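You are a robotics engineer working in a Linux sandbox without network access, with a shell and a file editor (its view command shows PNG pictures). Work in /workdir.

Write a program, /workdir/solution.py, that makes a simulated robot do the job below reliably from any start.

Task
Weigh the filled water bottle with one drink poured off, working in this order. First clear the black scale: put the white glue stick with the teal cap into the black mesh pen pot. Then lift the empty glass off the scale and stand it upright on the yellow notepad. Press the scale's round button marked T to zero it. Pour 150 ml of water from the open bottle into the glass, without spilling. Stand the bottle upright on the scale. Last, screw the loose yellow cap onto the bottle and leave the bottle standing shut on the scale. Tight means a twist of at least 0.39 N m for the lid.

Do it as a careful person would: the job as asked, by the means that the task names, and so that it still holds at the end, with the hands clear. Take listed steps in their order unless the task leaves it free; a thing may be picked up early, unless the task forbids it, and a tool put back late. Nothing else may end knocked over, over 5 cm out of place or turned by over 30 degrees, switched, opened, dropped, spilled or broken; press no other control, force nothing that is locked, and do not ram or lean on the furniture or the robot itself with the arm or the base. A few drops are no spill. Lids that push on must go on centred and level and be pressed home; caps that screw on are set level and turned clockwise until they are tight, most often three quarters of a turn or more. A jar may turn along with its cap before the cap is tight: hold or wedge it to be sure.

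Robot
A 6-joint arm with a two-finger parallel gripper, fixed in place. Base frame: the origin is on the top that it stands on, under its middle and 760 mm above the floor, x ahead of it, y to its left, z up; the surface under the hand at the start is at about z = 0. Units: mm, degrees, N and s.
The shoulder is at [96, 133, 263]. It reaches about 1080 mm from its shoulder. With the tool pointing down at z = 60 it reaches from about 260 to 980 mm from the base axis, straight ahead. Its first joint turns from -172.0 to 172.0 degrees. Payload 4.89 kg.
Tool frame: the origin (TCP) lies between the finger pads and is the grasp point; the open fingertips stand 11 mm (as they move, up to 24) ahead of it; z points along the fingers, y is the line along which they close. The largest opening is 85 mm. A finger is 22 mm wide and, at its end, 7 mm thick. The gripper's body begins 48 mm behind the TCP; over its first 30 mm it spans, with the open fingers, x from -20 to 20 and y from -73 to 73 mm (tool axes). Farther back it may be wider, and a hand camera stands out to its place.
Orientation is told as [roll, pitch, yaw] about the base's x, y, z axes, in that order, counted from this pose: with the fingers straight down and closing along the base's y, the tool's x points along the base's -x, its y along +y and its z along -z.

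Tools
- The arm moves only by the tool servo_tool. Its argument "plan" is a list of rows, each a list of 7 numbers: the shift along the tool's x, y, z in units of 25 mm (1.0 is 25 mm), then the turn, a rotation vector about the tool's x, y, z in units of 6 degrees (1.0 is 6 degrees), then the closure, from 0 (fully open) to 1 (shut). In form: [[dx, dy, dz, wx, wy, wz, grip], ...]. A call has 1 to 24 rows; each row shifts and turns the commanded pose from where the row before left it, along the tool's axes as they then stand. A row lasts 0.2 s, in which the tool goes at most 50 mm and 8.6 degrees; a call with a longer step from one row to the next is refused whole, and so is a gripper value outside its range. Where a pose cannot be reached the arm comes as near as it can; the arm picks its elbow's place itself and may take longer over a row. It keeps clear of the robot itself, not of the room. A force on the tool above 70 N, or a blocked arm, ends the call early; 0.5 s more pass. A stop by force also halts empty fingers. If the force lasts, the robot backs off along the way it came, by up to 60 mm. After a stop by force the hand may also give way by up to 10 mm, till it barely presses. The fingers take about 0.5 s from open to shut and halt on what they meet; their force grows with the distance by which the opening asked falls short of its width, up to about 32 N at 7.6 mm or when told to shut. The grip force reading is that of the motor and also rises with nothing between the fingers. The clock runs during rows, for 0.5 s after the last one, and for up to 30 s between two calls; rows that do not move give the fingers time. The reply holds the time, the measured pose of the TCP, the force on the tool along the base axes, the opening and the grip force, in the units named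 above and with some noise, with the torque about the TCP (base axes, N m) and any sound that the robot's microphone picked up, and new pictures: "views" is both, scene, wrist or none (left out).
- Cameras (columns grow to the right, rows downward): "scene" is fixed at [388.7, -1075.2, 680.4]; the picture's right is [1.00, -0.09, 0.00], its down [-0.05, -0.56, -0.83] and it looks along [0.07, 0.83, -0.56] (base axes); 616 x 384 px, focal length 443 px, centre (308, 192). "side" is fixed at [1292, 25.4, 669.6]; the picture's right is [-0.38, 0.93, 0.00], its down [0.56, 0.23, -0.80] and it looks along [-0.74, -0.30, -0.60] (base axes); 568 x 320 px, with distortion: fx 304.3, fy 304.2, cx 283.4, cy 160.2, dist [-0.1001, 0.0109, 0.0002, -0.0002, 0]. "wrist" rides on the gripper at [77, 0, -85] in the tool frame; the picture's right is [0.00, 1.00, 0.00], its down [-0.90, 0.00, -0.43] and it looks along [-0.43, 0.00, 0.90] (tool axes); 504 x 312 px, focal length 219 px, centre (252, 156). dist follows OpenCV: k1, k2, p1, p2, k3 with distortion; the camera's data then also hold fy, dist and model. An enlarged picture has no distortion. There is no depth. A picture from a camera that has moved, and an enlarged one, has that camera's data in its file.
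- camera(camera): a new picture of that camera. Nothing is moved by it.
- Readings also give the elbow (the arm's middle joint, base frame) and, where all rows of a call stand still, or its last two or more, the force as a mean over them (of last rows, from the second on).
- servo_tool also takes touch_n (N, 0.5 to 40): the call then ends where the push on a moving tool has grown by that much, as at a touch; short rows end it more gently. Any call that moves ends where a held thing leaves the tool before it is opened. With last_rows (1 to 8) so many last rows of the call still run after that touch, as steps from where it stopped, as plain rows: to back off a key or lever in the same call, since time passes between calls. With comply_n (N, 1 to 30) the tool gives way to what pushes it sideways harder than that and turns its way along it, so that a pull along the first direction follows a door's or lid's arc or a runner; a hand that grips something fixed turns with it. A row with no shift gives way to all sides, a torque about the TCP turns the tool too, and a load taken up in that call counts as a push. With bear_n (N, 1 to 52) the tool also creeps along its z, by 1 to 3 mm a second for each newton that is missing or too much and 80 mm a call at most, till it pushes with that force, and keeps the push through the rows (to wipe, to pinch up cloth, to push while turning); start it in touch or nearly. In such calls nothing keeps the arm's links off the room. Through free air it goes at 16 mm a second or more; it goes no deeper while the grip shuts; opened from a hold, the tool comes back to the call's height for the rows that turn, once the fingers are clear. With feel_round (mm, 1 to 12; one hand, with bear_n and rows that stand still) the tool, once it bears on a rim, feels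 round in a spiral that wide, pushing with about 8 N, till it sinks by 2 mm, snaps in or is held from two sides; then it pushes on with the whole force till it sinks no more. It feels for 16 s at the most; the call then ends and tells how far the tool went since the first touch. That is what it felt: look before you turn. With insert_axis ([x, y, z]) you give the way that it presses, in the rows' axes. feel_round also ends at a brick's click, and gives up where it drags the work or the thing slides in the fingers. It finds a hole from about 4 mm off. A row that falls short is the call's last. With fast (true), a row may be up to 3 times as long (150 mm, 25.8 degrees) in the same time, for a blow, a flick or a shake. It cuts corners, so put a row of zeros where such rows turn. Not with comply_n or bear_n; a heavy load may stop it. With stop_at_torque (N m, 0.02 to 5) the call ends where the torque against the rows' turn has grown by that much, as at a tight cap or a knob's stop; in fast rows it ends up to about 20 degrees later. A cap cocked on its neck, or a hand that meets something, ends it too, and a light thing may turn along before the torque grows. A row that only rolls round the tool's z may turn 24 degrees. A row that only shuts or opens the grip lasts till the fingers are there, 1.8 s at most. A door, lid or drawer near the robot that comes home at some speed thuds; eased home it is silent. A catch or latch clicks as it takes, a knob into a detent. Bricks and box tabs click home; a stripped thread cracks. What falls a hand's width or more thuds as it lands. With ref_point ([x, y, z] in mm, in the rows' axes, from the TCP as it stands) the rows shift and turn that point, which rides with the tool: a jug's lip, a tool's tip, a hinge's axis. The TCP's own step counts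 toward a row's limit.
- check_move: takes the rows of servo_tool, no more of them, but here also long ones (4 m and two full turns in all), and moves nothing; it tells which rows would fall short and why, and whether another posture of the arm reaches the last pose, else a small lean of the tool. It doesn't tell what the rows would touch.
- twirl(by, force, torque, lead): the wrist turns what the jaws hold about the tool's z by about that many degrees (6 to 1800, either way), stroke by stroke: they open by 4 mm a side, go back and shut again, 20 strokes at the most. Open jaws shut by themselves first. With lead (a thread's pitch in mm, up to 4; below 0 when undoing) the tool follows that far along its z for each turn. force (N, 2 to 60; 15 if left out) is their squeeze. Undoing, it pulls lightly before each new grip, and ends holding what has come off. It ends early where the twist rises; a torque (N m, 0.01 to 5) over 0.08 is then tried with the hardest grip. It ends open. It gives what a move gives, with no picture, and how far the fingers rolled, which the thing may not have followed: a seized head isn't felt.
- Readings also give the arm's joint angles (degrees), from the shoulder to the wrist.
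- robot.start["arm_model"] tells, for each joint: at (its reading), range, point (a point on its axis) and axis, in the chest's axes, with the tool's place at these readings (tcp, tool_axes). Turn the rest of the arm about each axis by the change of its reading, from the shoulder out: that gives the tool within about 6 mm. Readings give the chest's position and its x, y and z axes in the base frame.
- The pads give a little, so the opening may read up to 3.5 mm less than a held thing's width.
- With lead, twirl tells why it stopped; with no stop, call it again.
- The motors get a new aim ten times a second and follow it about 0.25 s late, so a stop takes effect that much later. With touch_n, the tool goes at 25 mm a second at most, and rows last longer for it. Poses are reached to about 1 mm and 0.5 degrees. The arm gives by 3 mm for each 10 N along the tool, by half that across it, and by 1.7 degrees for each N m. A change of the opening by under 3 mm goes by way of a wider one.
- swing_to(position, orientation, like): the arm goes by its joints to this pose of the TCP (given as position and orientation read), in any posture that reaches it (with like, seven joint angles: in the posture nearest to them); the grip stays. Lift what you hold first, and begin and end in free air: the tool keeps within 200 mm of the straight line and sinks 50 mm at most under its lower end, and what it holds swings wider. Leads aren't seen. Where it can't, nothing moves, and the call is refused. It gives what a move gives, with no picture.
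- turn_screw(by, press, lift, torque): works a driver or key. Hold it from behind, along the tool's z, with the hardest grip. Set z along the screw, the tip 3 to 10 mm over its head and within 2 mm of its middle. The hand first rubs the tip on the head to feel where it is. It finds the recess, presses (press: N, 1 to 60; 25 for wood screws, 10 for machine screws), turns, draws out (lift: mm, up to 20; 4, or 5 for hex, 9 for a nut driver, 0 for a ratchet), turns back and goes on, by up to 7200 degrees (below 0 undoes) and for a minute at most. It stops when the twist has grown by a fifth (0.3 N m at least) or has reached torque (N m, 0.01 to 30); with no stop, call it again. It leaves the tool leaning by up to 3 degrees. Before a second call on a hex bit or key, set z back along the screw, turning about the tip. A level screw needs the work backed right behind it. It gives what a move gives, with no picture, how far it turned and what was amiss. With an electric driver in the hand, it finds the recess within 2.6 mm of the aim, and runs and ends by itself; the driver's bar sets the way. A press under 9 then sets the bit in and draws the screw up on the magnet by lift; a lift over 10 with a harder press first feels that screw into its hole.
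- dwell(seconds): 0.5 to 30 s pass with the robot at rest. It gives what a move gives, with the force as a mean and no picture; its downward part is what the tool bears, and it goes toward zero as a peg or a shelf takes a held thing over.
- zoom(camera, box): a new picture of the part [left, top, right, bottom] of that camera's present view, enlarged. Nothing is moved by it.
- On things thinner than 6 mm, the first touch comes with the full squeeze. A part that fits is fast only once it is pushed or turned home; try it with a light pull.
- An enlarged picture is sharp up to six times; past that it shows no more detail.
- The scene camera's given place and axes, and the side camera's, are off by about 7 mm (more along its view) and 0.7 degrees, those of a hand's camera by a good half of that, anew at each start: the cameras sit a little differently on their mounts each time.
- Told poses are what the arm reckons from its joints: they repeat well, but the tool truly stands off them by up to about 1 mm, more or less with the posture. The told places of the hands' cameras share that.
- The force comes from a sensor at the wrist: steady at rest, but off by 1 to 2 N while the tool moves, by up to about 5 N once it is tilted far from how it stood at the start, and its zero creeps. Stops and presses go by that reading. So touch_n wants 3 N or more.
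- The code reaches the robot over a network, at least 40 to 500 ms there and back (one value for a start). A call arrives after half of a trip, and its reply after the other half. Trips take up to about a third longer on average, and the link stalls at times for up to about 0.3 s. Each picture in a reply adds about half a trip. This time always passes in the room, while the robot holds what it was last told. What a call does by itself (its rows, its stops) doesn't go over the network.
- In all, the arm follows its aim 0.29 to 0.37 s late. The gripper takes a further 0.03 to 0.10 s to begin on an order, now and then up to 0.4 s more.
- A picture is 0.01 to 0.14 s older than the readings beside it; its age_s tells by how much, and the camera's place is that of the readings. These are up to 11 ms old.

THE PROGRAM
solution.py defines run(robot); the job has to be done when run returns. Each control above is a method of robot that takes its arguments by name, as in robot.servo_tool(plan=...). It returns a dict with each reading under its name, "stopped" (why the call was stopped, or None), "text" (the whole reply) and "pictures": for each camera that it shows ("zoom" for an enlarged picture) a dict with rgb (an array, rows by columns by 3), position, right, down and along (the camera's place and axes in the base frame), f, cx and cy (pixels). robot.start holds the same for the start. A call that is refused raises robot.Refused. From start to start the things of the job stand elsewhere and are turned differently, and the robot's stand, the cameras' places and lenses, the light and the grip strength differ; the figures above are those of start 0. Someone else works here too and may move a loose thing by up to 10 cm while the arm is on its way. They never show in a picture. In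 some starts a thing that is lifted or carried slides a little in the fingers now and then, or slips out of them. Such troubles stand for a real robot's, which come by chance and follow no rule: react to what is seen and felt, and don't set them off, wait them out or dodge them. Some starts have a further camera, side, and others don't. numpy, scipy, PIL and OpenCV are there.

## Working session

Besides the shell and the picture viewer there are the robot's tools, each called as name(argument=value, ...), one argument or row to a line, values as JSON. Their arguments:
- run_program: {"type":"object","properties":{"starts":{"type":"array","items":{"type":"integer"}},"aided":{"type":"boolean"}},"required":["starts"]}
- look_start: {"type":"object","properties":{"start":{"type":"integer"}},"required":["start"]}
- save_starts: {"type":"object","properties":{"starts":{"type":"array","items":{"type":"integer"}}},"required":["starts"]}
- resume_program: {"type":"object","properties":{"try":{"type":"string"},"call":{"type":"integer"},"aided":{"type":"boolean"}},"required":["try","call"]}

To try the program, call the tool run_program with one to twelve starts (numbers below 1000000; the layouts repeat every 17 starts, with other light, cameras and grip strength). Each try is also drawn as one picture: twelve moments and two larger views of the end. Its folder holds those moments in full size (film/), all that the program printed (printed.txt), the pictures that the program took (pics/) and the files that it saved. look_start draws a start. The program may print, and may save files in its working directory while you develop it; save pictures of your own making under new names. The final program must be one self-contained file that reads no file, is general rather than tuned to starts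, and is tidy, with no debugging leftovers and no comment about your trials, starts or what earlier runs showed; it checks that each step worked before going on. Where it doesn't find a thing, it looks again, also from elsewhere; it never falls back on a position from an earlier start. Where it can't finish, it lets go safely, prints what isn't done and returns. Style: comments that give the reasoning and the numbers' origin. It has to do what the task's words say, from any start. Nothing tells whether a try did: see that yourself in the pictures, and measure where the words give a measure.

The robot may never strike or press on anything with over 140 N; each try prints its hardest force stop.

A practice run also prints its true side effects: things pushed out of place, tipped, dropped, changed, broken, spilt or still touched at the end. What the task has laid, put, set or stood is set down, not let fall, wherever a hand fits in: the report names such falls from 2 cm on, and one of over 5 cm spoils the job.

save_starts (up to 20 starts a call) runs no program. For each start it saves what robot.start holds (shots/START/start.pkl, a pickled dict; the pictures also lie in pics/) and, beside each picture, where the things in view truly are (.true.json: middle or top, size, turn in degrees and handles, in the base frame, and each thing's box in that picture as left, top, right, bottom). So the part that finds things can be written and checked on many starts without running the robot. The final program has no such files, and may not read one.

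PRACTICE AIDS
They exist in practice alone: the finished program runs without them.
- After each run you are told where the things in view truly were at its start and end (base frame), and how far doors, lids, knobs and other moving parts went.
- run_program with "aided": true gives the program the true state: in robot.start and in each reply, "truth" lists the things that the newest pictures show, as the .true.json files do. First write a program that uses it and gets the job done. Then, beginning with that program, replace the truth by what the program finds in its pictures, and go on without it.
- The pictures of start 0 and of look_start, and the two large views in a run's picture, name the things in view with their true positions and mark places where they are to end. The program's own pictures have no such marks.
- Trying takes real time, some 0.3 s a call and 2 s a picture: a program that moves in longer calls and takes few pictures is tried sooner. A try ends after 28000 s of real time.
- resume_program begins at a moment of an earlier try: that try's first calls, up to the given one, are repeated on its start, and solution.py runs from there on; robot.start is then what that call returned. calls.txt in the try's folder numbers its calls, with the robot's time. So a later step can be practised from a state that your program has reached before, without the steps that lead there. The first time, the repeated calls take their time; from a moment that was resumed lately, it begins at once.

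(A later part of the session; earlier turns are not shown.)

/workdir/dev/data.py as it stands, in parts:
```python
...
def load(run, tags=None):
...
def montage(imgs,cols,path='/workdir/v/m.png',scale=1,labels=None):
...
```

```bash
cd /workdir/dev; cat hooks.py; cat vz.py data.py ed.py summ.py tw.py disp.py; cat t4.py offl.py exp_head.py x1.py; ls ../runs; du -sh ../runs; df -h /workdir
```

```text
# ======================= development hooks (not part of the final program) =======================
import pickle as _pickle, sys as _sys, time as _time, traceback as _tb
_logf = open('log.txt', 'w')
TRUTH, SHOTS, _count, _JOB = {}, [], [0], [None]
_NAMES = dict(stick='glue stick', pot='empty pen pot', glass='tumbler', pad='small notepad', bottle='water bottle', cap='lid', scale='kitchen scale')
def NOTE(*a):
    print('#', *[np.round(x, 1).tolist() if isinstance(x, np.ndarray) else round(x, 2) if isinstance(x, float) else x for x in a], file=_logf, flush=True)
def _truth(r):
    job = _JOB[0]
    for t in r.get('truth') or []:
        old = TRUTH.get(t['name'])
        held = job is not None and job.arm.holding and _NAMES.get(job.errand.name) == t['name']
        if held:
            if r.get('pictures') and 'zoom' not in r['pictures']: NOTE('  held', t['name'], job.arm.pose[1].T @ (np.array(t['centre']) - job.arm.pose[0]), 'tilt', t.get('tilt'))
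        elif old and 'centre' in t and (np.abs(np.array(old['centre']) - t['centre']).max() > 2.5 or abs(old.get('tilt', 0) - t.get('tilt', 0)) > 2):
            NOTE('  moved', t['name'], old['centre'], '->', t['centre'], 'tilt', t.get('tilt'), 'yaw', t.get('yaw'))
        TRUTH[t['name']] = t
_SKIP = ('time_s','position','orientation','ft_force','moment','width','grip_force','joint angles','elbow','chest position','chest axes','mean force',"joints allow a turn about the tool's z of", 'hardest press of base, trunk or arm so far', 'stops so far')
def _log(control, args, r):
    _count[0] += 1
    if control in ('camera', 'zoom'):
        pic = dict(r['pictures'].get('zoom') or r['pictures'][args['camera']]); pic['rgb'] = None
        f, names = _sys._getframe(), []
        while f: names.append(f.f_code.co_name); f = f.f_back
        tag = '.'.join(n for n in names[::-1] if n not in ('<module>', 'run', '_run', 'attempt', 'shoot', 'call', '_log', 'moved', 'w', '<listcomp>', 'main') and (hasattr(Job, n) or hasattr(Eye, n) or n.startswith('dev')))
        _truth(r)
        job = _JOB[0]
        SHOTS.append(dict(call=_count[0], pic=pic, pose=job.arm.pose, exact=True, width=job.arm.width, tag=tag, cam=args['camera'], zoom=control == 'zoom', truth=dict(TRUTH), seen=[t['name'] for t in r.get('truth') or []], mount=job.eye.mount, wood=job.eye.wood, hold=job.hold and tuple(job.hold), holding=job.arm.holding, errand=job.errand and job.errand.name, feet=dict(job.room.feet), turns=dict(job.room.turns)))
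        print(_count[0], 'picture', control, tag, file=_logf, flush=True)
        return
    extra = [l[:170] for l in r['text'].split('\n') if l.split(':')[0] not in _SKIP]
    j = lambda v: ','.join('%g' % x for x in v) if v is not None else ''
    print(_count[0], r.get('time_s'), {'servo_tool': 'sv', 'dwell': 'dw'}.get(control, control), ' '.join('%s=%s' % kv for kv in args.items() if kv[0] not in ('plan', 'position', 'orientation', 'like', 'ref_point', 'insert_axis')), len(args.get('plan', [])) or '', 'p', j(r.get('position')), 'o', j(r.get('orientation')), 'F', j(r.get('mean force', r.get('ft_force'))), 'M', j(r.get('moment')), 'w', r.get('width'), r.get('grip_force'), *(['|'] + extra if extra else []), file=_logf, flush=True)
    _truth(r)
class _Spy:
    def __init__(self, robot): self.robot, self.start, self.Refused = robot, robot.start, robot.Refused
    def __getattr__(self, control):
        def w(**args):
            r = getattr(self.robot, control)(**args)
            _log(control, args, r)
            return r
        return w
def _true_foot(name):
    t = TRUTH.get(_NAMES[name])
    if name == 'scale' and 'kitchen scale pan' in TRUTH: return np.array(TRUTH['kitchen scale pan']['top']) - [0, 18, 18]
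    if not t: return None
    foot = at_height(t['centre'], t['foot_top_z'][0])
    return foot - 10.5 * heading(t['yaw'] + 90) if name == 'pad' else foot
def _after(owner, name, report):
    inner = owner[name] if isinstance(owner, dict) else getattr(owner, name)
    def w(*a, **k):
        out = inner(*a, **k); report(out, *a, **k); return out
    owner.__setitem__(name, w) if isinstance(owner, dict) else setattr(owner, name, w)
def _noted(out, eye, name, seen):
    true = _true_foot(name)
    NOTE('saw', name, seen.foot, 'belief', float(seen.belief), *([] if true is None else ['err', seen.foot - true]))
_after(Eye, 'note', _noted)
_after(Eye, 'find', lambda out, eye, name, views, around=None, reach=0: out.belief < 1 and NOTE('weak', name, len(views), out.foot, float(out.belief)))
_after(Eye, 'bottle_in_hand', lambda out, *a: NOTE('in hand', float(out.depth), float(out.lean)))
_after(Eye, 'water_in_glass', lambda out, *a: NOTE('water', float(out), 'lighter', float(_JOB[0].lighter)))
_after(Eye, 'teal_in_pot', lambda out, *a: NOTE('teal', out))
_after(Eye, 'level', lambda out, eye, *a: NOTE('mount', eye.mount[0], Rotation.from_matrix(eye.mount[1]).as_euler('xyz', degrees=True)))
_after(Porter, 'feel_down', lambda out, *a, **k: NOTE('touch', float(out)))
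_after(globals(), 'plan_errand', lambda out, room, errand, *a: NOTE('plan', errand.name, tuple(out[0])[:4], [v.key for v in out[1]]))
_after(globals(), 'clutter_points', lambda out, *a: (NOTE('clutter', len(out)), np.save('clutter.npy', out)))
def _attempt(self, step, inner=Job.attempt):
    NOTE('STEP', step.__name__, 'cpu', _time.process_time()); return inner(self, step)
Job.attempt = _attempt
def _trouble(self, *a): Exception.__init__(self, *a); NOTE('TROUBLE', type(self).__name__, *a)
Trouble.__init__ = _trouble
def _free(self, inner=Porter.free_hand):
    inner(self)
    self.arm.robot.camera(camera='scene')
Porter.free_hand = _free
def _init(self, robot, inner=Job.__init__):
    _JOB[0] = None; inner(self, robot); _JOB[0] = self
Job.__init__ = _init
def dev_end(spy):
    spy.dwell(seconds=3)
    ref = spy.camera(camera='scene')['pictures']['scene']
    d = _JOB[0].room.on_scale(DISPLAY, 18) - ref['position']; z = d @ ref['along']
    c = np.array([ref['cx'] + ref['f'] * (d @ ref['right']) / z, ref['cy'] + ref['f'] * (d @ ref['down']) / z])
    spy.zoom(camera='scene', box=[float(v) for v in (c[0] - 40, c[1] - 25, c[0] + 40, c[1] + 25)])
    NOTE('END', {k: (TRUTH[v].get('centre'), TRUTH[v].get('tilt')) for k, v in _NAMES.items() if v in TRUTH})
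_run = run
def run(robot):
    spy = _Spy(robot); _truth(robot.start)
    try:
        _run(spy)
        dev_end(spy)
    except Exception:
        NOTE('CRASH', _tb.format_exc()); raise
    finally:
        _pickle.dump(SHOTS, open('shots.pkl', 'wb'))
# offline harness: loads the sources into one namespace
from data import *
import glob as _g
def NOTE(*a): pass
def LOG(*a): pass
for _f in sorted(_g.glob('/workdir/dev/src/*.py')): exec(compile(open(_f).read(),_f,'exec'))
NOMINAL=(np.array([77,0,-84.1]),np.array([[0,1,0],[-.9029,0,-.4299],[-.4299,0,.9029]]).T)
def refmount(run):
    x=REF[run]; return NOMINAL[0]+NOMINAL[1]@x[:3], NOMINAL[1]@Ro.from_rotvec(x[3:6],degrees=True).as_matrix()
def tool_of(s):
    if 'exact' in s: return s['pose']
    p=s['pic']; R=np.array([p['right'],p['down'],p['along']],float).T
    U,_,V=np.linalg.svd(R@NOMINAL[1].T); return s['pose'][0],U@V
def mkview(s):
    v=View(s['pic'],tool_of(s)); v.s=s; return v
class FakeArm: width=85.2
def mkeye(mount=NOMINAL,wood=None):
    e=Eye.__new__(Eye); e.arm=FakeArm(); e.room=Room(); e.mount=mount; e.wood=wood; return e
def prep(eye,v,load=()):
    eye.arm.width=v.s['width']; return eye.prepared(v,load)
def mountvec(m): return np.r_[NOMINAL[1].T@(m[0]-NOMINAL[0]),Ro.from_matrix(NOMINAL[1].T@m[1]).as_rotvec(degrees=True)]
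I3=np.eye(3)[None]
def draw(v,shape,foot,axes=None,k=1,img=None,col=(255,0,0),colours=True):
    if img is None: img=cv2.resize(v.rgb,None,fx=k,fy=k,interpolation=cv2.INTER_CUBIC) if k!=1 else v.rgb.copy()
    ax=I3 if axes is None else axes[None]
    p,w,wt=shape.place(shape.edges,v,np.array([foot],float),ax)
    for u in v.project(p)[0]: cv2.circle(img,tuple(((u+.5)*k).astype(int).tolist()),1,col,-1)
    if colours:
      for name,marks in shape.colours.items():
        p,w,wt=shape.place(marks,v,np.array([foot],float),ax)
        for u,x in zip(v.project(p)[0],wt[0]): cv2.circle(img,tuple(((u+.5)*k).astype(int).tolist()),1,(0,255,0) if x>0 else (0,0,255),-1)
    return img
def tpos(s,name):
    f=tfoot(s,name)
    if name=='pad': f=f-10.5*heading(s['truth'][NAMES['pad']]['yaw']+90)
    return f
import pickle,glob,os,re,cv2,numpy as np
NAMES = dict(stick='glue stick', pot='empty pen pot', glass='tumbler', pad='small notepad', bottle='water bottle', cap='lid', scale='kitchen scale')
def load(run, tags=None):
    d=run if '/' in run else '/workdir/runs/'+run
    S=pickle.load(open(d+'/shots.pkl','rb'))
    F=sorted(glob.glob(d+'/pics/*.png'),key=lambda f:int(os.path.basename(f).split('_')[0]))
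    F=[f for f in F if not os.path.basename(f).startswith('000_')]
    assert len(F)==len(S),(len(F),len(S))
    out=[]
    for s,f in zip(S,F):
        s['file']=f
        if tags is None or re.fullmatch(tags,s['tag']):
            s['pic']['rgb']=cv2.imread(f)[:,:,::-1].copy(); out.append(s)
    return out
def montage(imgs,cols,path='/workdir/v/m.png',scale=1,labels=None):
    imgs=[np.dstack([i]*3) if i.ndim==2 else i for i in imgs]
    imgs=[cv2.resize(np.clip(i,0,255).astype(np.uint8),None,fx=scale,fy=scale,interpolation=cv2.INTER_AREA if scale<1 else cv2.INTER_CUBIC) if scale!=1 else np.clip(i,0,255).astype(np.uint8) for i in imgs]
    h=max(i.shape[0] for i in imgs); w=max(i.shape[1] for i in imgs)
    M=np.zeros((h*((len(imgs)+cols-1)//cols),w*cols,3),np.uint8)
    for k,i in enumerate(imgs):
        y,x=k//cols*h,k%cols*w; M[y:y+i.shape[0],x:x+i.shape[1]]=i
        if labels: cv2.putText(M,str(labels[k]),(x+2,y+12),cv2.FONT_HERSHEY_SIMPLEX,.42,(255,0,255),1,cv2.LINE_AA)
    cv2.imwrite(path,M[:,:,::-1])
from scipy.spatial.transform import Rotation as Ro
RUNS=['013_start0','012_start1']+['013_start%d'%i for i in range(2,9)]
REF=pickle.load(open('/workdir/dev/refcal.pkl','rb')) if os.path.exists('/workdir/dev/refcal.pkl') else {}
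def truecam(run,p):
    x=REF[run]; R=np.array([p['right'],p['down'],p['along']],float).T
    return np.array(p['position'])+R@x[:3], R@Ro.from_rotvec(x[3:6],degrees=True).as_matrix()
def tfoot(s,name):
    t=s['truth'][NAMES[name]]; return np.array([t['centre'][0],t['centre'][1],t['foot_top_z'][0]],float)
np.set_printoptions(linewidth=200,suppress=True)
_tf=tfoot
def tfoot(s,name):
    if name=='scale' and 'kitchen scale pan' in s['truth']: return np.array(s['truth']['kitchen scale pan']['top'])-[0,18,18]
    return _tf(s,name)
def sub(f,a,b,n=1):
    f='/workdir/dev/'+f; s=open(f).read(); assert s.count(a)>=1,(f,a); assert n==0 or s.count(a)==n,(f,a,s.count(a)); open(f,'w').write(s.replace(a,b))
def between(f,a,b,new):
    f='/workdir/dev/'+f; s=open(f).read(); i=s.index(a); j=s.index(b,i) if b else len(s); open(f,'w').write(s[:i]+new+s[j:])
import sys,re,numpy as np
for d in sys.argv[1:]:
    L=open(d.rstrip('/')+'/log.txt').read().split('\n'); print('==',d)
    last=''; errs=[]; bel={}
    for i,l in enumerate(L):
        if re.match(r'\d+ [\d.]+ ',l): last=l
        m=re.match(r'# saw (\w+) .* belief ([\d.]+)(?: err \[(.*)\])?',l)
        if m:
            bel[m[1]]=min(bel.get(m[1],9),float(m[2]))
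            if m[3]:
                e=np.hypot(*[float(x) for x in m[3].split(',')][:2])
                if e>4.5: print('   ',l[:100],'after',last[:9])
        m=re.match(r'#   moved (.*?) (\[.*?\]) -> (\[.*?\]) tilt (\d+)',l)
        if m and (np.linalg.norm(np.subtract(eval(m[2]),eval(m[3])))>7 or int(m[4])>2): print('   ',l[4:120],'| after',last[:50])
        if re.search('TROUBLE|CRASH|leant|blocked|thud|crack|held thing|feel_round|# weak',l): print('  ',l[:260])
    H=[re.search(r'held (.*?) (\[.*\]) tilt (\d+)',l) for l in L]; seen={}
    for m in H:
        if m:
            v=np.array(eval(m[2]))
            if m[1] in seen and np.linalg.norm(v-seen[m[1]])>2.5: print('    slid',m[1],seen[m[1]],'->',v,'tilt',m[3])
            seen[m[1]]=v
    print('   touch',*[l.split()[-1] for l in L if l.startswith('# touch')],'| hand',*[l[10:] .replace(' ','/') for l in L if l.startswith('# in hand')],'| belief',*['%s %.2f'%(k[:3],v) for k,v in bel.items()])
    tw=[re.search(r' F (\S+) M \S+,(\S+) w',l) for l in L if ' sv  2 p' in l]
    print('   twist',*[m[2] for m in tw if float(m[1].split(',')[2])>30],'| dw',*[l.split(' F ')[1].split()[0].split(',')[2] for l in L if 'dw seconds=1 ' in l][::1],'|',last[:10])
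import sys,re,numpy as np
for d in sys.argv[1:]:
    L=open(d.rstrip('/')+'/log.txt').read().split('\n')
    R=[]
    for l in L:
        m=re.match(r'(\d+) [\d.]+ (\w+) (.*?) p (\S+) o (\S+) F (\S+) M (\S+) w (\S+) (\S+)',l)
        if m: R.append((int(m[1]),m[2],m[3].strip(),*[np.array(eval(m[i]+',')) for i in (4,5,6,7)],float(m[8]),float(m[9])))
    rolls=[i for i,r in enumerate(R) if r[1]=='sv' and r[2]=='2' and r[5][2]>30]
    if not rolls: continue
    t=max(i for i in range(rolls[0]) if 'touch_n' in R[i][2]); ax=np.radians(R[t][4][2])
    y=np.array([-np.sin(ax),np.cos(ax)]); x=np.array([np.cos(ax),np.sin(ax)])
    grip=max(r[8] for r in R[t-14:t])
    print(d[-11:],'call',R[t][0],'g%.0f'%grip,'z0 %.2f'%R[t][6][2],' | '.join('%.2f w%.1f x%+.1f y%+.1f z%+.1f'%(R[i][6][2],R[i][7],(R[i][3]-R[t][3])[:2]@x,(R[i][3]-R[t][3])[:2]@y,(R[i][3]-R[t][3])[2]) for i in rolls[:5]))
from data import *
import sys
ims=[];labs=[]
for run in sys.argv[1:]:
    run=run.rstrip('/').split('/')[-1]
    try: s=load(run,'dev_end')[-1]
    except Exception as e: continue
    ims.append(cv2.resize(s['pic']['rgb'],(240,150),interpolation=cv2.INTER_AREA)); labs.append(run)
montage(ims,6,labels=labs)
exec(open('offl.py').read())
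import sys
def room_of(s):
    T=truth(s); off=T['kitchen scale pan']-[650,-347,18]
    room=Room(); room.clutter=true_clutter(off); room.turns['scale']=0
    room.feet=dict(bottle=at_height(T['water bottle'],0),pot=at_height(T['empty pen pot'],0),glass=at_height(T['tumbler'],18),stick=at_height(T['glue stick'],18),cap=np.array([280,-340,0])+off,pad=at_height(T['small notepad'],0),scale=np.array([650,-365,0])+off)
    return room
if __name__=='__main__':
  for s in range(17):
    room=room_of(s); F=room.feet; print(s); t=time.time()
    try:
        plan_errand(room,STICK,STICK.holds,STICK.stages); del F['stick']
        plan_errand(room,GLASS,GLASS.holds,GLASS.stages); F['glass']=at_height(F['pad'],8)
        plan_errand(room,TARE,TARE.holds,TARE.stages)
        plan_errand(room,BOTTLE,BOTTLE.holds,BOTTLE.stages); F['bottle']=room.on_scale(PAN,18)
        plan_errand(room,CAP,CAP.holds,CAP.stages)
    except Trouble as e: print('TROUBLE',e)
    print('   t',round(time.time()-t,1))
import json,time,glob,pickle
exec(''.join(open(f).read() for f in sorted(glob.glob('/workdir/dev/src/[1234]*.py'))))
_pe=plan_errand
def plan_errand(room,errand,holds,stages,start=None):
    hold,visits=_pe(room,errand,holds,stages,start)
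    gaps=[round(visit_clearance(room,errand,s,hold,v)) for s,v in zip(stages,visits)]
    legs=[best_route(room,pose_of(a.outward,-1),pose_of(b.inward,0),hold.flipped,errand.width,errand.load(hold),(errand.name,)) for a,b in zip(visits,visits[1:])]
    print('   #',errand.name,tuple(hold)[:4],[v.key for v in visits],gaps,[(round(g),round(p[0][:,2].max())) for g,p in legs])
    return hold,visits
def truth(s):
    return {t['name']:np.array(t.get('centre',t.get('top')),float) for c in ('scene','side','wrist') for t in json.load(open(f'/workdir/shots/{s}/pics/000_{c}.true.json'))['things']}
def true_clutter(off):
    lamp=np.array([942,-25,346])+off
    pts=[lamp+np.array([r*math.cos(a),r*math.sin(a),h]) for a in np.arange(0,6.3,.2) for r,h in ((80,-40),(80,0),(60,40),(40,100))]
    for (x,y,r,top) in [(465,-120,25,70),(460,-190,25,70),(1162,-73,45,290)]:
        pts+=[off+[x+r*math.cos(a),y+r*math.sin(a),z] for a in np.arange(0,6.3,.5) for z in np.linspace(20,top,8)]
    return cKDTree(pts)

def T(r, name):
    for t in r.get('truth') or []:
        if t['name'] == name: return t
def show(arm, tag):
    r = arm.reading
    print(tag, 'p', r['position'], 'o', r['orientation'], 'F', r.get('mean force') if tag.startswith('dw') else r['ft_force'], 'M', r['moment'], 'w', r['width'], (r['stopped'] or '')[:45])
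def yaws(arm):
    r = arm.robot.camera(camera='scene'); b, l = T(r, 'water bottle'), T(r, 'lid')
    print('   bottle', b and (b['centre'], b['yaw'], b['tilt']), 'lid', l and (l['centre'], l['yaw']), 'rel', b and l and (l['yaw'] - b['yaw']) % 360)
def nudge(arm, shift, rows=2, **k):
    arm.call('servo_tool', plan=[[*(arm.pose[1].T @ shift / 25 / rows), 0, 0, 0, arm.grip]] * rows + [[0, 0, 0, 0, 0, 0, arm.grip]] * 3, **k)
    return np.array(arm.reading['mean force'])
def bear_down(arm, zero, press, level):
    felt = arm.force() - zero
    for i in range(12):
        tilt = np.degrees(np.cross(arm.pose[1][:, 2], -UP)) * level
        if abs(felt[2] - press) < 1.5 and math.hypot(felt[0], felt[1]) < 1.8 and np.linalg.norm(tilt) < 0.5: break
        shift = np.clip(0.42 * (felt - press * UP), (-2, -2, -7), (2, 2, 7))
        row = [*(arm.pose[1].T @ shift / 50), *(arm.pose[1].T @ tilt / 12), arm.grip]
        arm.call("servo_tool", plan=[row] * 2 + [[0] * 6 + [arm.grip]] * 3)
        felt = arm.reading["mean force"] - zero
        if arm.pose[0][2] < 252: break
    if i > 2: show(arm, 'dw pressed %d' % i)
def show(arm, tag):
    r = arm.reading
    print(tag, 'p', *r['position'], 'o', *r['orientation'], 'F', *(r.get('mean force') if tag.startswith('dw') else r['ft_force']), 'M', *r['moment'], 'w', r['width'], (r['stopped'] or '')[:20])
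def run(robot):
    arm = Arm(robot); arm.grip = 1 - 52 / 85.5
    top = at_height(arm.pose[0], 259)
    arm.move((top + 12 * UP, arm.pose[1]), speed=50)
    for opening, level, off in ((18, 1, 0), (18, 0, 0), (21, 1, 0), (15, 1, 0), (18, 1, 2), (18, 1, -2)):
        r = arm.robot.camera(camera='scene'); top = at_height(T(r, 'lid')['centre'], 259) + [off, 0, 0]
        arm.set_opening(opening)
        arm.move((top + 10 * UP, tool_axes(-82, 0)), spin=40)
        zero = arm.force(); print('== opening', opening, 'level', level, 'zero', arm.reading['moment'])
        arm.move((top - 8 * UP, arm.pose[1]), speed=8, touch_n=3.5); show(arm, 'touch'); yaws(arm)
        for i in range(6):
            bear_down(arm, zero, 64, level)
            arm.call('servo_tool', plan=[[0, 0, 0, 0, 0, 0.5, arm.grip]] * 2); show(arm, 'turn')
            if arm.pose[0][2] < 254: break
        yaws(arm)
        for _ in range(2): arm.move(shifted(arm.pose, 40 * UP), speed=50)
002_start0
003_start0
003_start3
004_start6
005_start7
006_start7
007_start7
008_start7
009_start7
010_start7
011_start0
011_start1
012_start0
012_start1
013_start0
013_start2
013_start3
013_start4
013_start5
013_start6
013_start7
013_start8
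014_start10
014_start9
015_start9
016_start11
016_start12
016_start13
016_start14
016_start15
016_start16
017_start17
017_start18
017_start19
017_start20
017_start21
017_start22
017_start23
017_start24
017_start25
017_start26
017_start27
017_start28
018_start25
019_start25
848M	../runs
Filesystem      Size  Used Avail Use% Mounted on
/dev/vda        252G  2.3G   79G   3% /
```

```bash
cd /workdir/dev; cat > v6.py <<'E'
from data import *
S=load('017_start19')
for s in S: print(s['call'],s['tag'],s['zoom'],s['cam'],np.round(s['pose'][0]), s['truth'].get('lid',{}).get('centre'), s['truth'].get('lid',{}).get('tilt'))
ims=[s['pic']['rgb'] for s in S if s['call'] in (215,216,218,219,272,273,275,276)]
montage(ims,3)
E
python3 v6.py | tail -75; grep -n -i -E "trouble|moved|held thing|thud" ../runs/017_start19/log.txt | cut -c1-220
```

```text
126 pour.take.begin.arrive.check False wrist [ 330. -215.  277.] [230.0, -340.0, 7.0] 0
127 pour.take.begin.arrive.check.enlarged True wrist [ 330. -215.  277.] [230.0, -340.0, 7.0] 0
129 pour.take.check False wrist [ 331. -248.  147.] [230.0, -340.0, 7.0] 0
130 pour.take.check.enlarged True wrist [ 331. -248.  147.] [230.0, -340.0, 7.0] 0
135 pour.check_hold.bottle_in_hand False wrist [ 330. -297.  162.] [230.0, -340.0, 7.0] 0
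137 pour.arrive.check False wrist [ 666. -384.  183.] [230.0, -340.0, 7.0] 0
138 pour.arrive.check.enlarged True wrist [ 666. -384.  183.] [230.0, -340.0, 7.0] 0
139 pour.check_hold.bottle_in_hand False wrist [ 666. -384.  183.] [230.0, -340.0, 7.0] 0
142 pour.check_hold.bottle_in_hand False wrist [ 760. -388.  126.] [230.0, -340.0, 7.0] 0
160 pour.water_in_glass.check False wrist [ 667. -382.  183.] [230.0, -340.0, 7.0] 0
161 pour.water_in_glass.check.enlarged True wrist [ 667. -382.  183.] [230.0, -340.0, 7.0] 0
163 stand_bottle.check_hold.bottle_in_hand False wrist [ 600. -347.  181.] [230.0, -340.0, 7.0] 0
169 stand_bottle.check False wrist [ 539. -296.  297.] [230.0, -340.0, 7.0] 0
170 stand_bottle.check.enlarged True wrist [ 539. -296.  297.] [230.0, -340.0, 7.0] 0
175 close_bottle.screw_cap.take.begin.arrive.check False wrist [ 231. -343.  137.] [230.0, -340.0, 7.0] 0
176 close_bottle.screw_cap.take.begin.arrive.check.enlarged True wrist [ 231. -343.  137.] [230.0, -340.0, 7.0] 0
178 close_bottle.screw_cap.take.check False wrist [ 230. -340.   61.] [230.0, -340.0, 7.0] 0
179 close_bottle.screw_cap.take.check.enlarged True wrist [ 230. -340.   61.] [230.0, -340.0, 7.0] 0
188  False scene [ 449. -379.  347.] [319.0, -298.0, 7.0] 180
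191 look_round.views_along False wrist [ 740. -344.  424.] [319.0, -298.0, 7.0] 180
193 look_round.views_along False wrist [ 665. -343.  425.] [319.0, -298.0, 7.0] 180
195 look_round.views_along False wrist [ 590. -342.  425.] [319.0, -298.0, 7.0] 180
197 look_round.views_along False wrist [ 515. -343.  425.] [319.0, -298.0, 7.0] 180
199 look_round.views_along False wrist [ 440. -343.  424.] [319.0, -298.0, 7.0] 180
201 look_round.views_along False wrist [ 366. -343.  426.] [319.0, -298.0, 7.0] 180
203 look_round.views_along False wrist [ 290. -343.  425.] [319.0, -298.0, 7.0] 180
206 look_round.views_along False wrist [ 390. -278.  426.] [319.0, -298.0, 7.0] 180
208 look_round.views_along False wrist [ 500. -266.  425.] [319.0, -298.0, 7.0] 180
210 look_round.views_along False wrist [ 610. -257.  425.] [319.0, -298.0, 7.0] 180
212 look_round.views_along False wrist [ 720. -246.  425.] [319.0, -298.0, 7.0] 180
215 close_bottle.screw_cap.take.begin.arrive.check False wrist [ 319. -300.  134.] [319.0, -298.0, 7.0] 180
216 close_bottle.screw_cap.take.begin.arrive.check.enlarged True wrist [ 319. -300.  134.] [319.0, -298.0, 7.0] 180
218 close_bottle.screw_cap.take.check False wrist [ 318. -299.   60.] [319.0, -298.0, 7.0] 180
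219 close_bottle.screw_cap.take.check.enlarged True wrist [ 318. -299.   60.] [319.0, -298.0, 7.0] 180
227 close_bottle.screw_cap.arrive.check False wrist [ 598. -348.  320.] [599.0, -347.0, 301.0] 180
228 close_bottle.screw_cap.arrive.check.enlarged True wrist [ 598. -348.  320.] [599.0, -347.0, 301.0] 180
245  False scene [ 330. -302.  295.] [384.0, -333.0, 7.0] 180
248 look_round.views_along False wrist [ 740. -343.  426.] [384.0, -333.0, 7.0] 180
250 look_round.views_along False wrist [ 665. -344.  425.] [384.0, -333.0, 7.0] 180
252 look_round.views_along False wrist [ 590. -342.  425.] [384.0, -333.0, 7.0] 180
254 look_round.views_along False wrist [ 515. -344.  424.] [384.0, -333.0, 7.0] 180
256 look_round.views_along False wrist [ 440. -343.  426.] [384.0, -333.0, 7.0] 180
258 look_round.views_along False wrist [ 365. -343.  425.] [384.0, -333.0, 7.0] 180
260 look_round.views_along False wrist [ 290. -343.  426.] [384.0, -333.0, 7.0] 180
263 look_round.views_along False wrist [ 390. -278.  425.] [384.0, -333.0, 7.0] 180
265 look_round.views_along False wrist [ 500. -267.  426.] [384.0, -333.0, 7.0] 180
267 look_round.views_along False wrist [ 610. -257.  425.] [384.0, -333.0, 7.0] 180
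269 look_round.views_along False wrist [ 720. -247.  425.] [384.0, -333.0, 7.0] 180
272 close_bottle.screw_cap.take.begin.arrive.check False wrist [ 384. -332.  136.] [384.0, -333.0, 7.0] 180
273 close_bottle.screw_cap.take.begin.arrive.check.enlarged True wrist [ 384. -332.  136.] [384.0, -333.0, 7.0] 180
275 close_bottle.screw_cap.take.check False wrist [ 384. -334.   60.] [384.0, -333.0, 7.0] 180
276 close_bottle.screw_cap.take.check.enlarged True wrist [ 384. -334.   60.] [384.0, -333.0, 7.0] 180
283 close_bottle.screw_cap.arrive.check False wrist [ 593. -342.  321.] [593.0, -342.0, 302.0] 180
284 close_bottle.screw_cap.arrive.check.enlarged True wrist [ 593. -342.  321.] [593.0, -342.0, 302.0] 180
303  False scene [ 383. -334.  115.] [383.0, -334.0, 7.0] 180
307 look_round.views_along False wrist [ 740. -342.  427.] [383.0, -334.0, 7.0] 180
309 look_round.views_along False wrist [ 665. -343.  424.] [383.0, -334.0, 7.0] 180
311 look_round.views_along False wrist [ 590. -343.  426.] [383.0, -334.0, 7.0] 180
313 look_round.views_along False wrist [ 515. -343.  425.] [383.0, -334.0, 7.0] 180
315 look_round.views_along False wrist [ 440. -343.  426.] [383.0, -334.0, 7.0] 180
317 look_round.views_along False wrist [ 365. -344.  425.] [383.0, -334.0, 7.0] 180
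319 look_round.views_along False wrist [ 290. -343.  425.] [383.0, -334.0, 7.0] 180
322 look_round.views_along False wrist [ 390. -277.  425.] [383.0, -334.0, 7.0] 180
324 look_round.views_along False wrist [ 500. -267.  425.] [383.0, -334.0, 7.0] 180
326 look_round.views_along False wrist [ 610. -258.  425.] [383.0, -334.0, 7.0] 180
328 look_round.views_along False wrist [ 720. -247.  425.] [383.0, -334.0, 7.0] 180
331 close_bottle.screw_cap.take.begin.arrive.check False wrist [ 382. -332.  135.] [383.0, -334.0, 7.0] 180
332 close_bottle.screw_cap.take.begin.arrive.check.enlarged True wrist [ 382. -332.  135.] [383.0, -334.0, 7.0] 180
334 close_bottle.screw_cap.take.check False wrist [ 383. -334.   62.] [383.0, -334.0, 7.0] 180
335 close_bottle.screw_cap.take.check.enlarged True wrist [ 383. -334.   62.] [383.0, -334.0, 7.0] 180
343 close_bottle.screw_cap.arrive.check False wrist [ 586. -339.  320.] [586.0, -339.0, 302.0] 180
344 close_bottle.screw_cap.arrive.check.enlarged True wrist [ 586. -339.  320.] [586.0, -339.0, 302.0] 180
363  False scene [ 382. -334.  116.] [382.0, -335.0, 7.0] 180
365 dev_end False scene [ 382. -334.  116.] [382.0, -335.0, 7.0] 180
366 dev_end True scene [ 382. -334.  116.] [382.0, -335.0, 7.0] 180
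91:67 121.6 sv  7 p 559.4,-374.9,133.8 o -0.6,-0.2,-50.1 F 0.5,0.6,2.8 M 0.04,0.04,-0.03 w 0.0 32.7 | stopped in row 7: the held thing left the tool; the commanded pose is now the measured one
92:# TROUBLE Dropped what was held has left the fingers
94:#   moved tumbler [588.0, -353.0, 64.0] -> [594.0, -349.0, 64.0] tilt 0 yaw -180.0
251:185 332.1 sv  17 p 447.9,-378.5,257.6 o 0.5,-0.1,39.5 F 0.7,0,0 M 0.01,0.1,0 w 0.0 34.9 | heard: thud stopped in row 17: the held thing left the tool; the commanded pose is now the measured one
252:# TROUBLE Dropped what was held has left the fingers
317:#   moved water bottle [596.0, -344.0, 125.0] -> [593.0, -343.0, 125.0] tilt 0 yaw -109.0
320:# TROUBLE Trouble the cap did not go down over the neck
323:242 459.8 sv  17 p 330.3,-302,204.8 o 0.4,0.3,-61.6 F 0.4,-0.2,-0.4 M 0.02,0.06,-0.02 w 0.0 32.5 | heard: thud stopped in row 11: the held thing left the tool; the commanded pose is now the measured one
324:# TROUBLE Dropped what was held has left the fingers
388:#   moved water bottle [591.0, -342.0, 125.0] -> [587.0, -339.0, 125.0] tilt 1 yaw -94.0
391:# TROUBLE Trouble the cap did not go down over the neck
462:#   moved water bottle [586.0, -338.0, 125.0] -> [583.0, -340.0, 125.0] tilt 1 yaw -85.0
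464:#   moved water bottle [583.0, -340.0, 125.0] -> [580.0, -339.0, 125.0] tilt 0 yaw -77.0
467:# TROUBLE Trouble the cap did not go down over the neck
```

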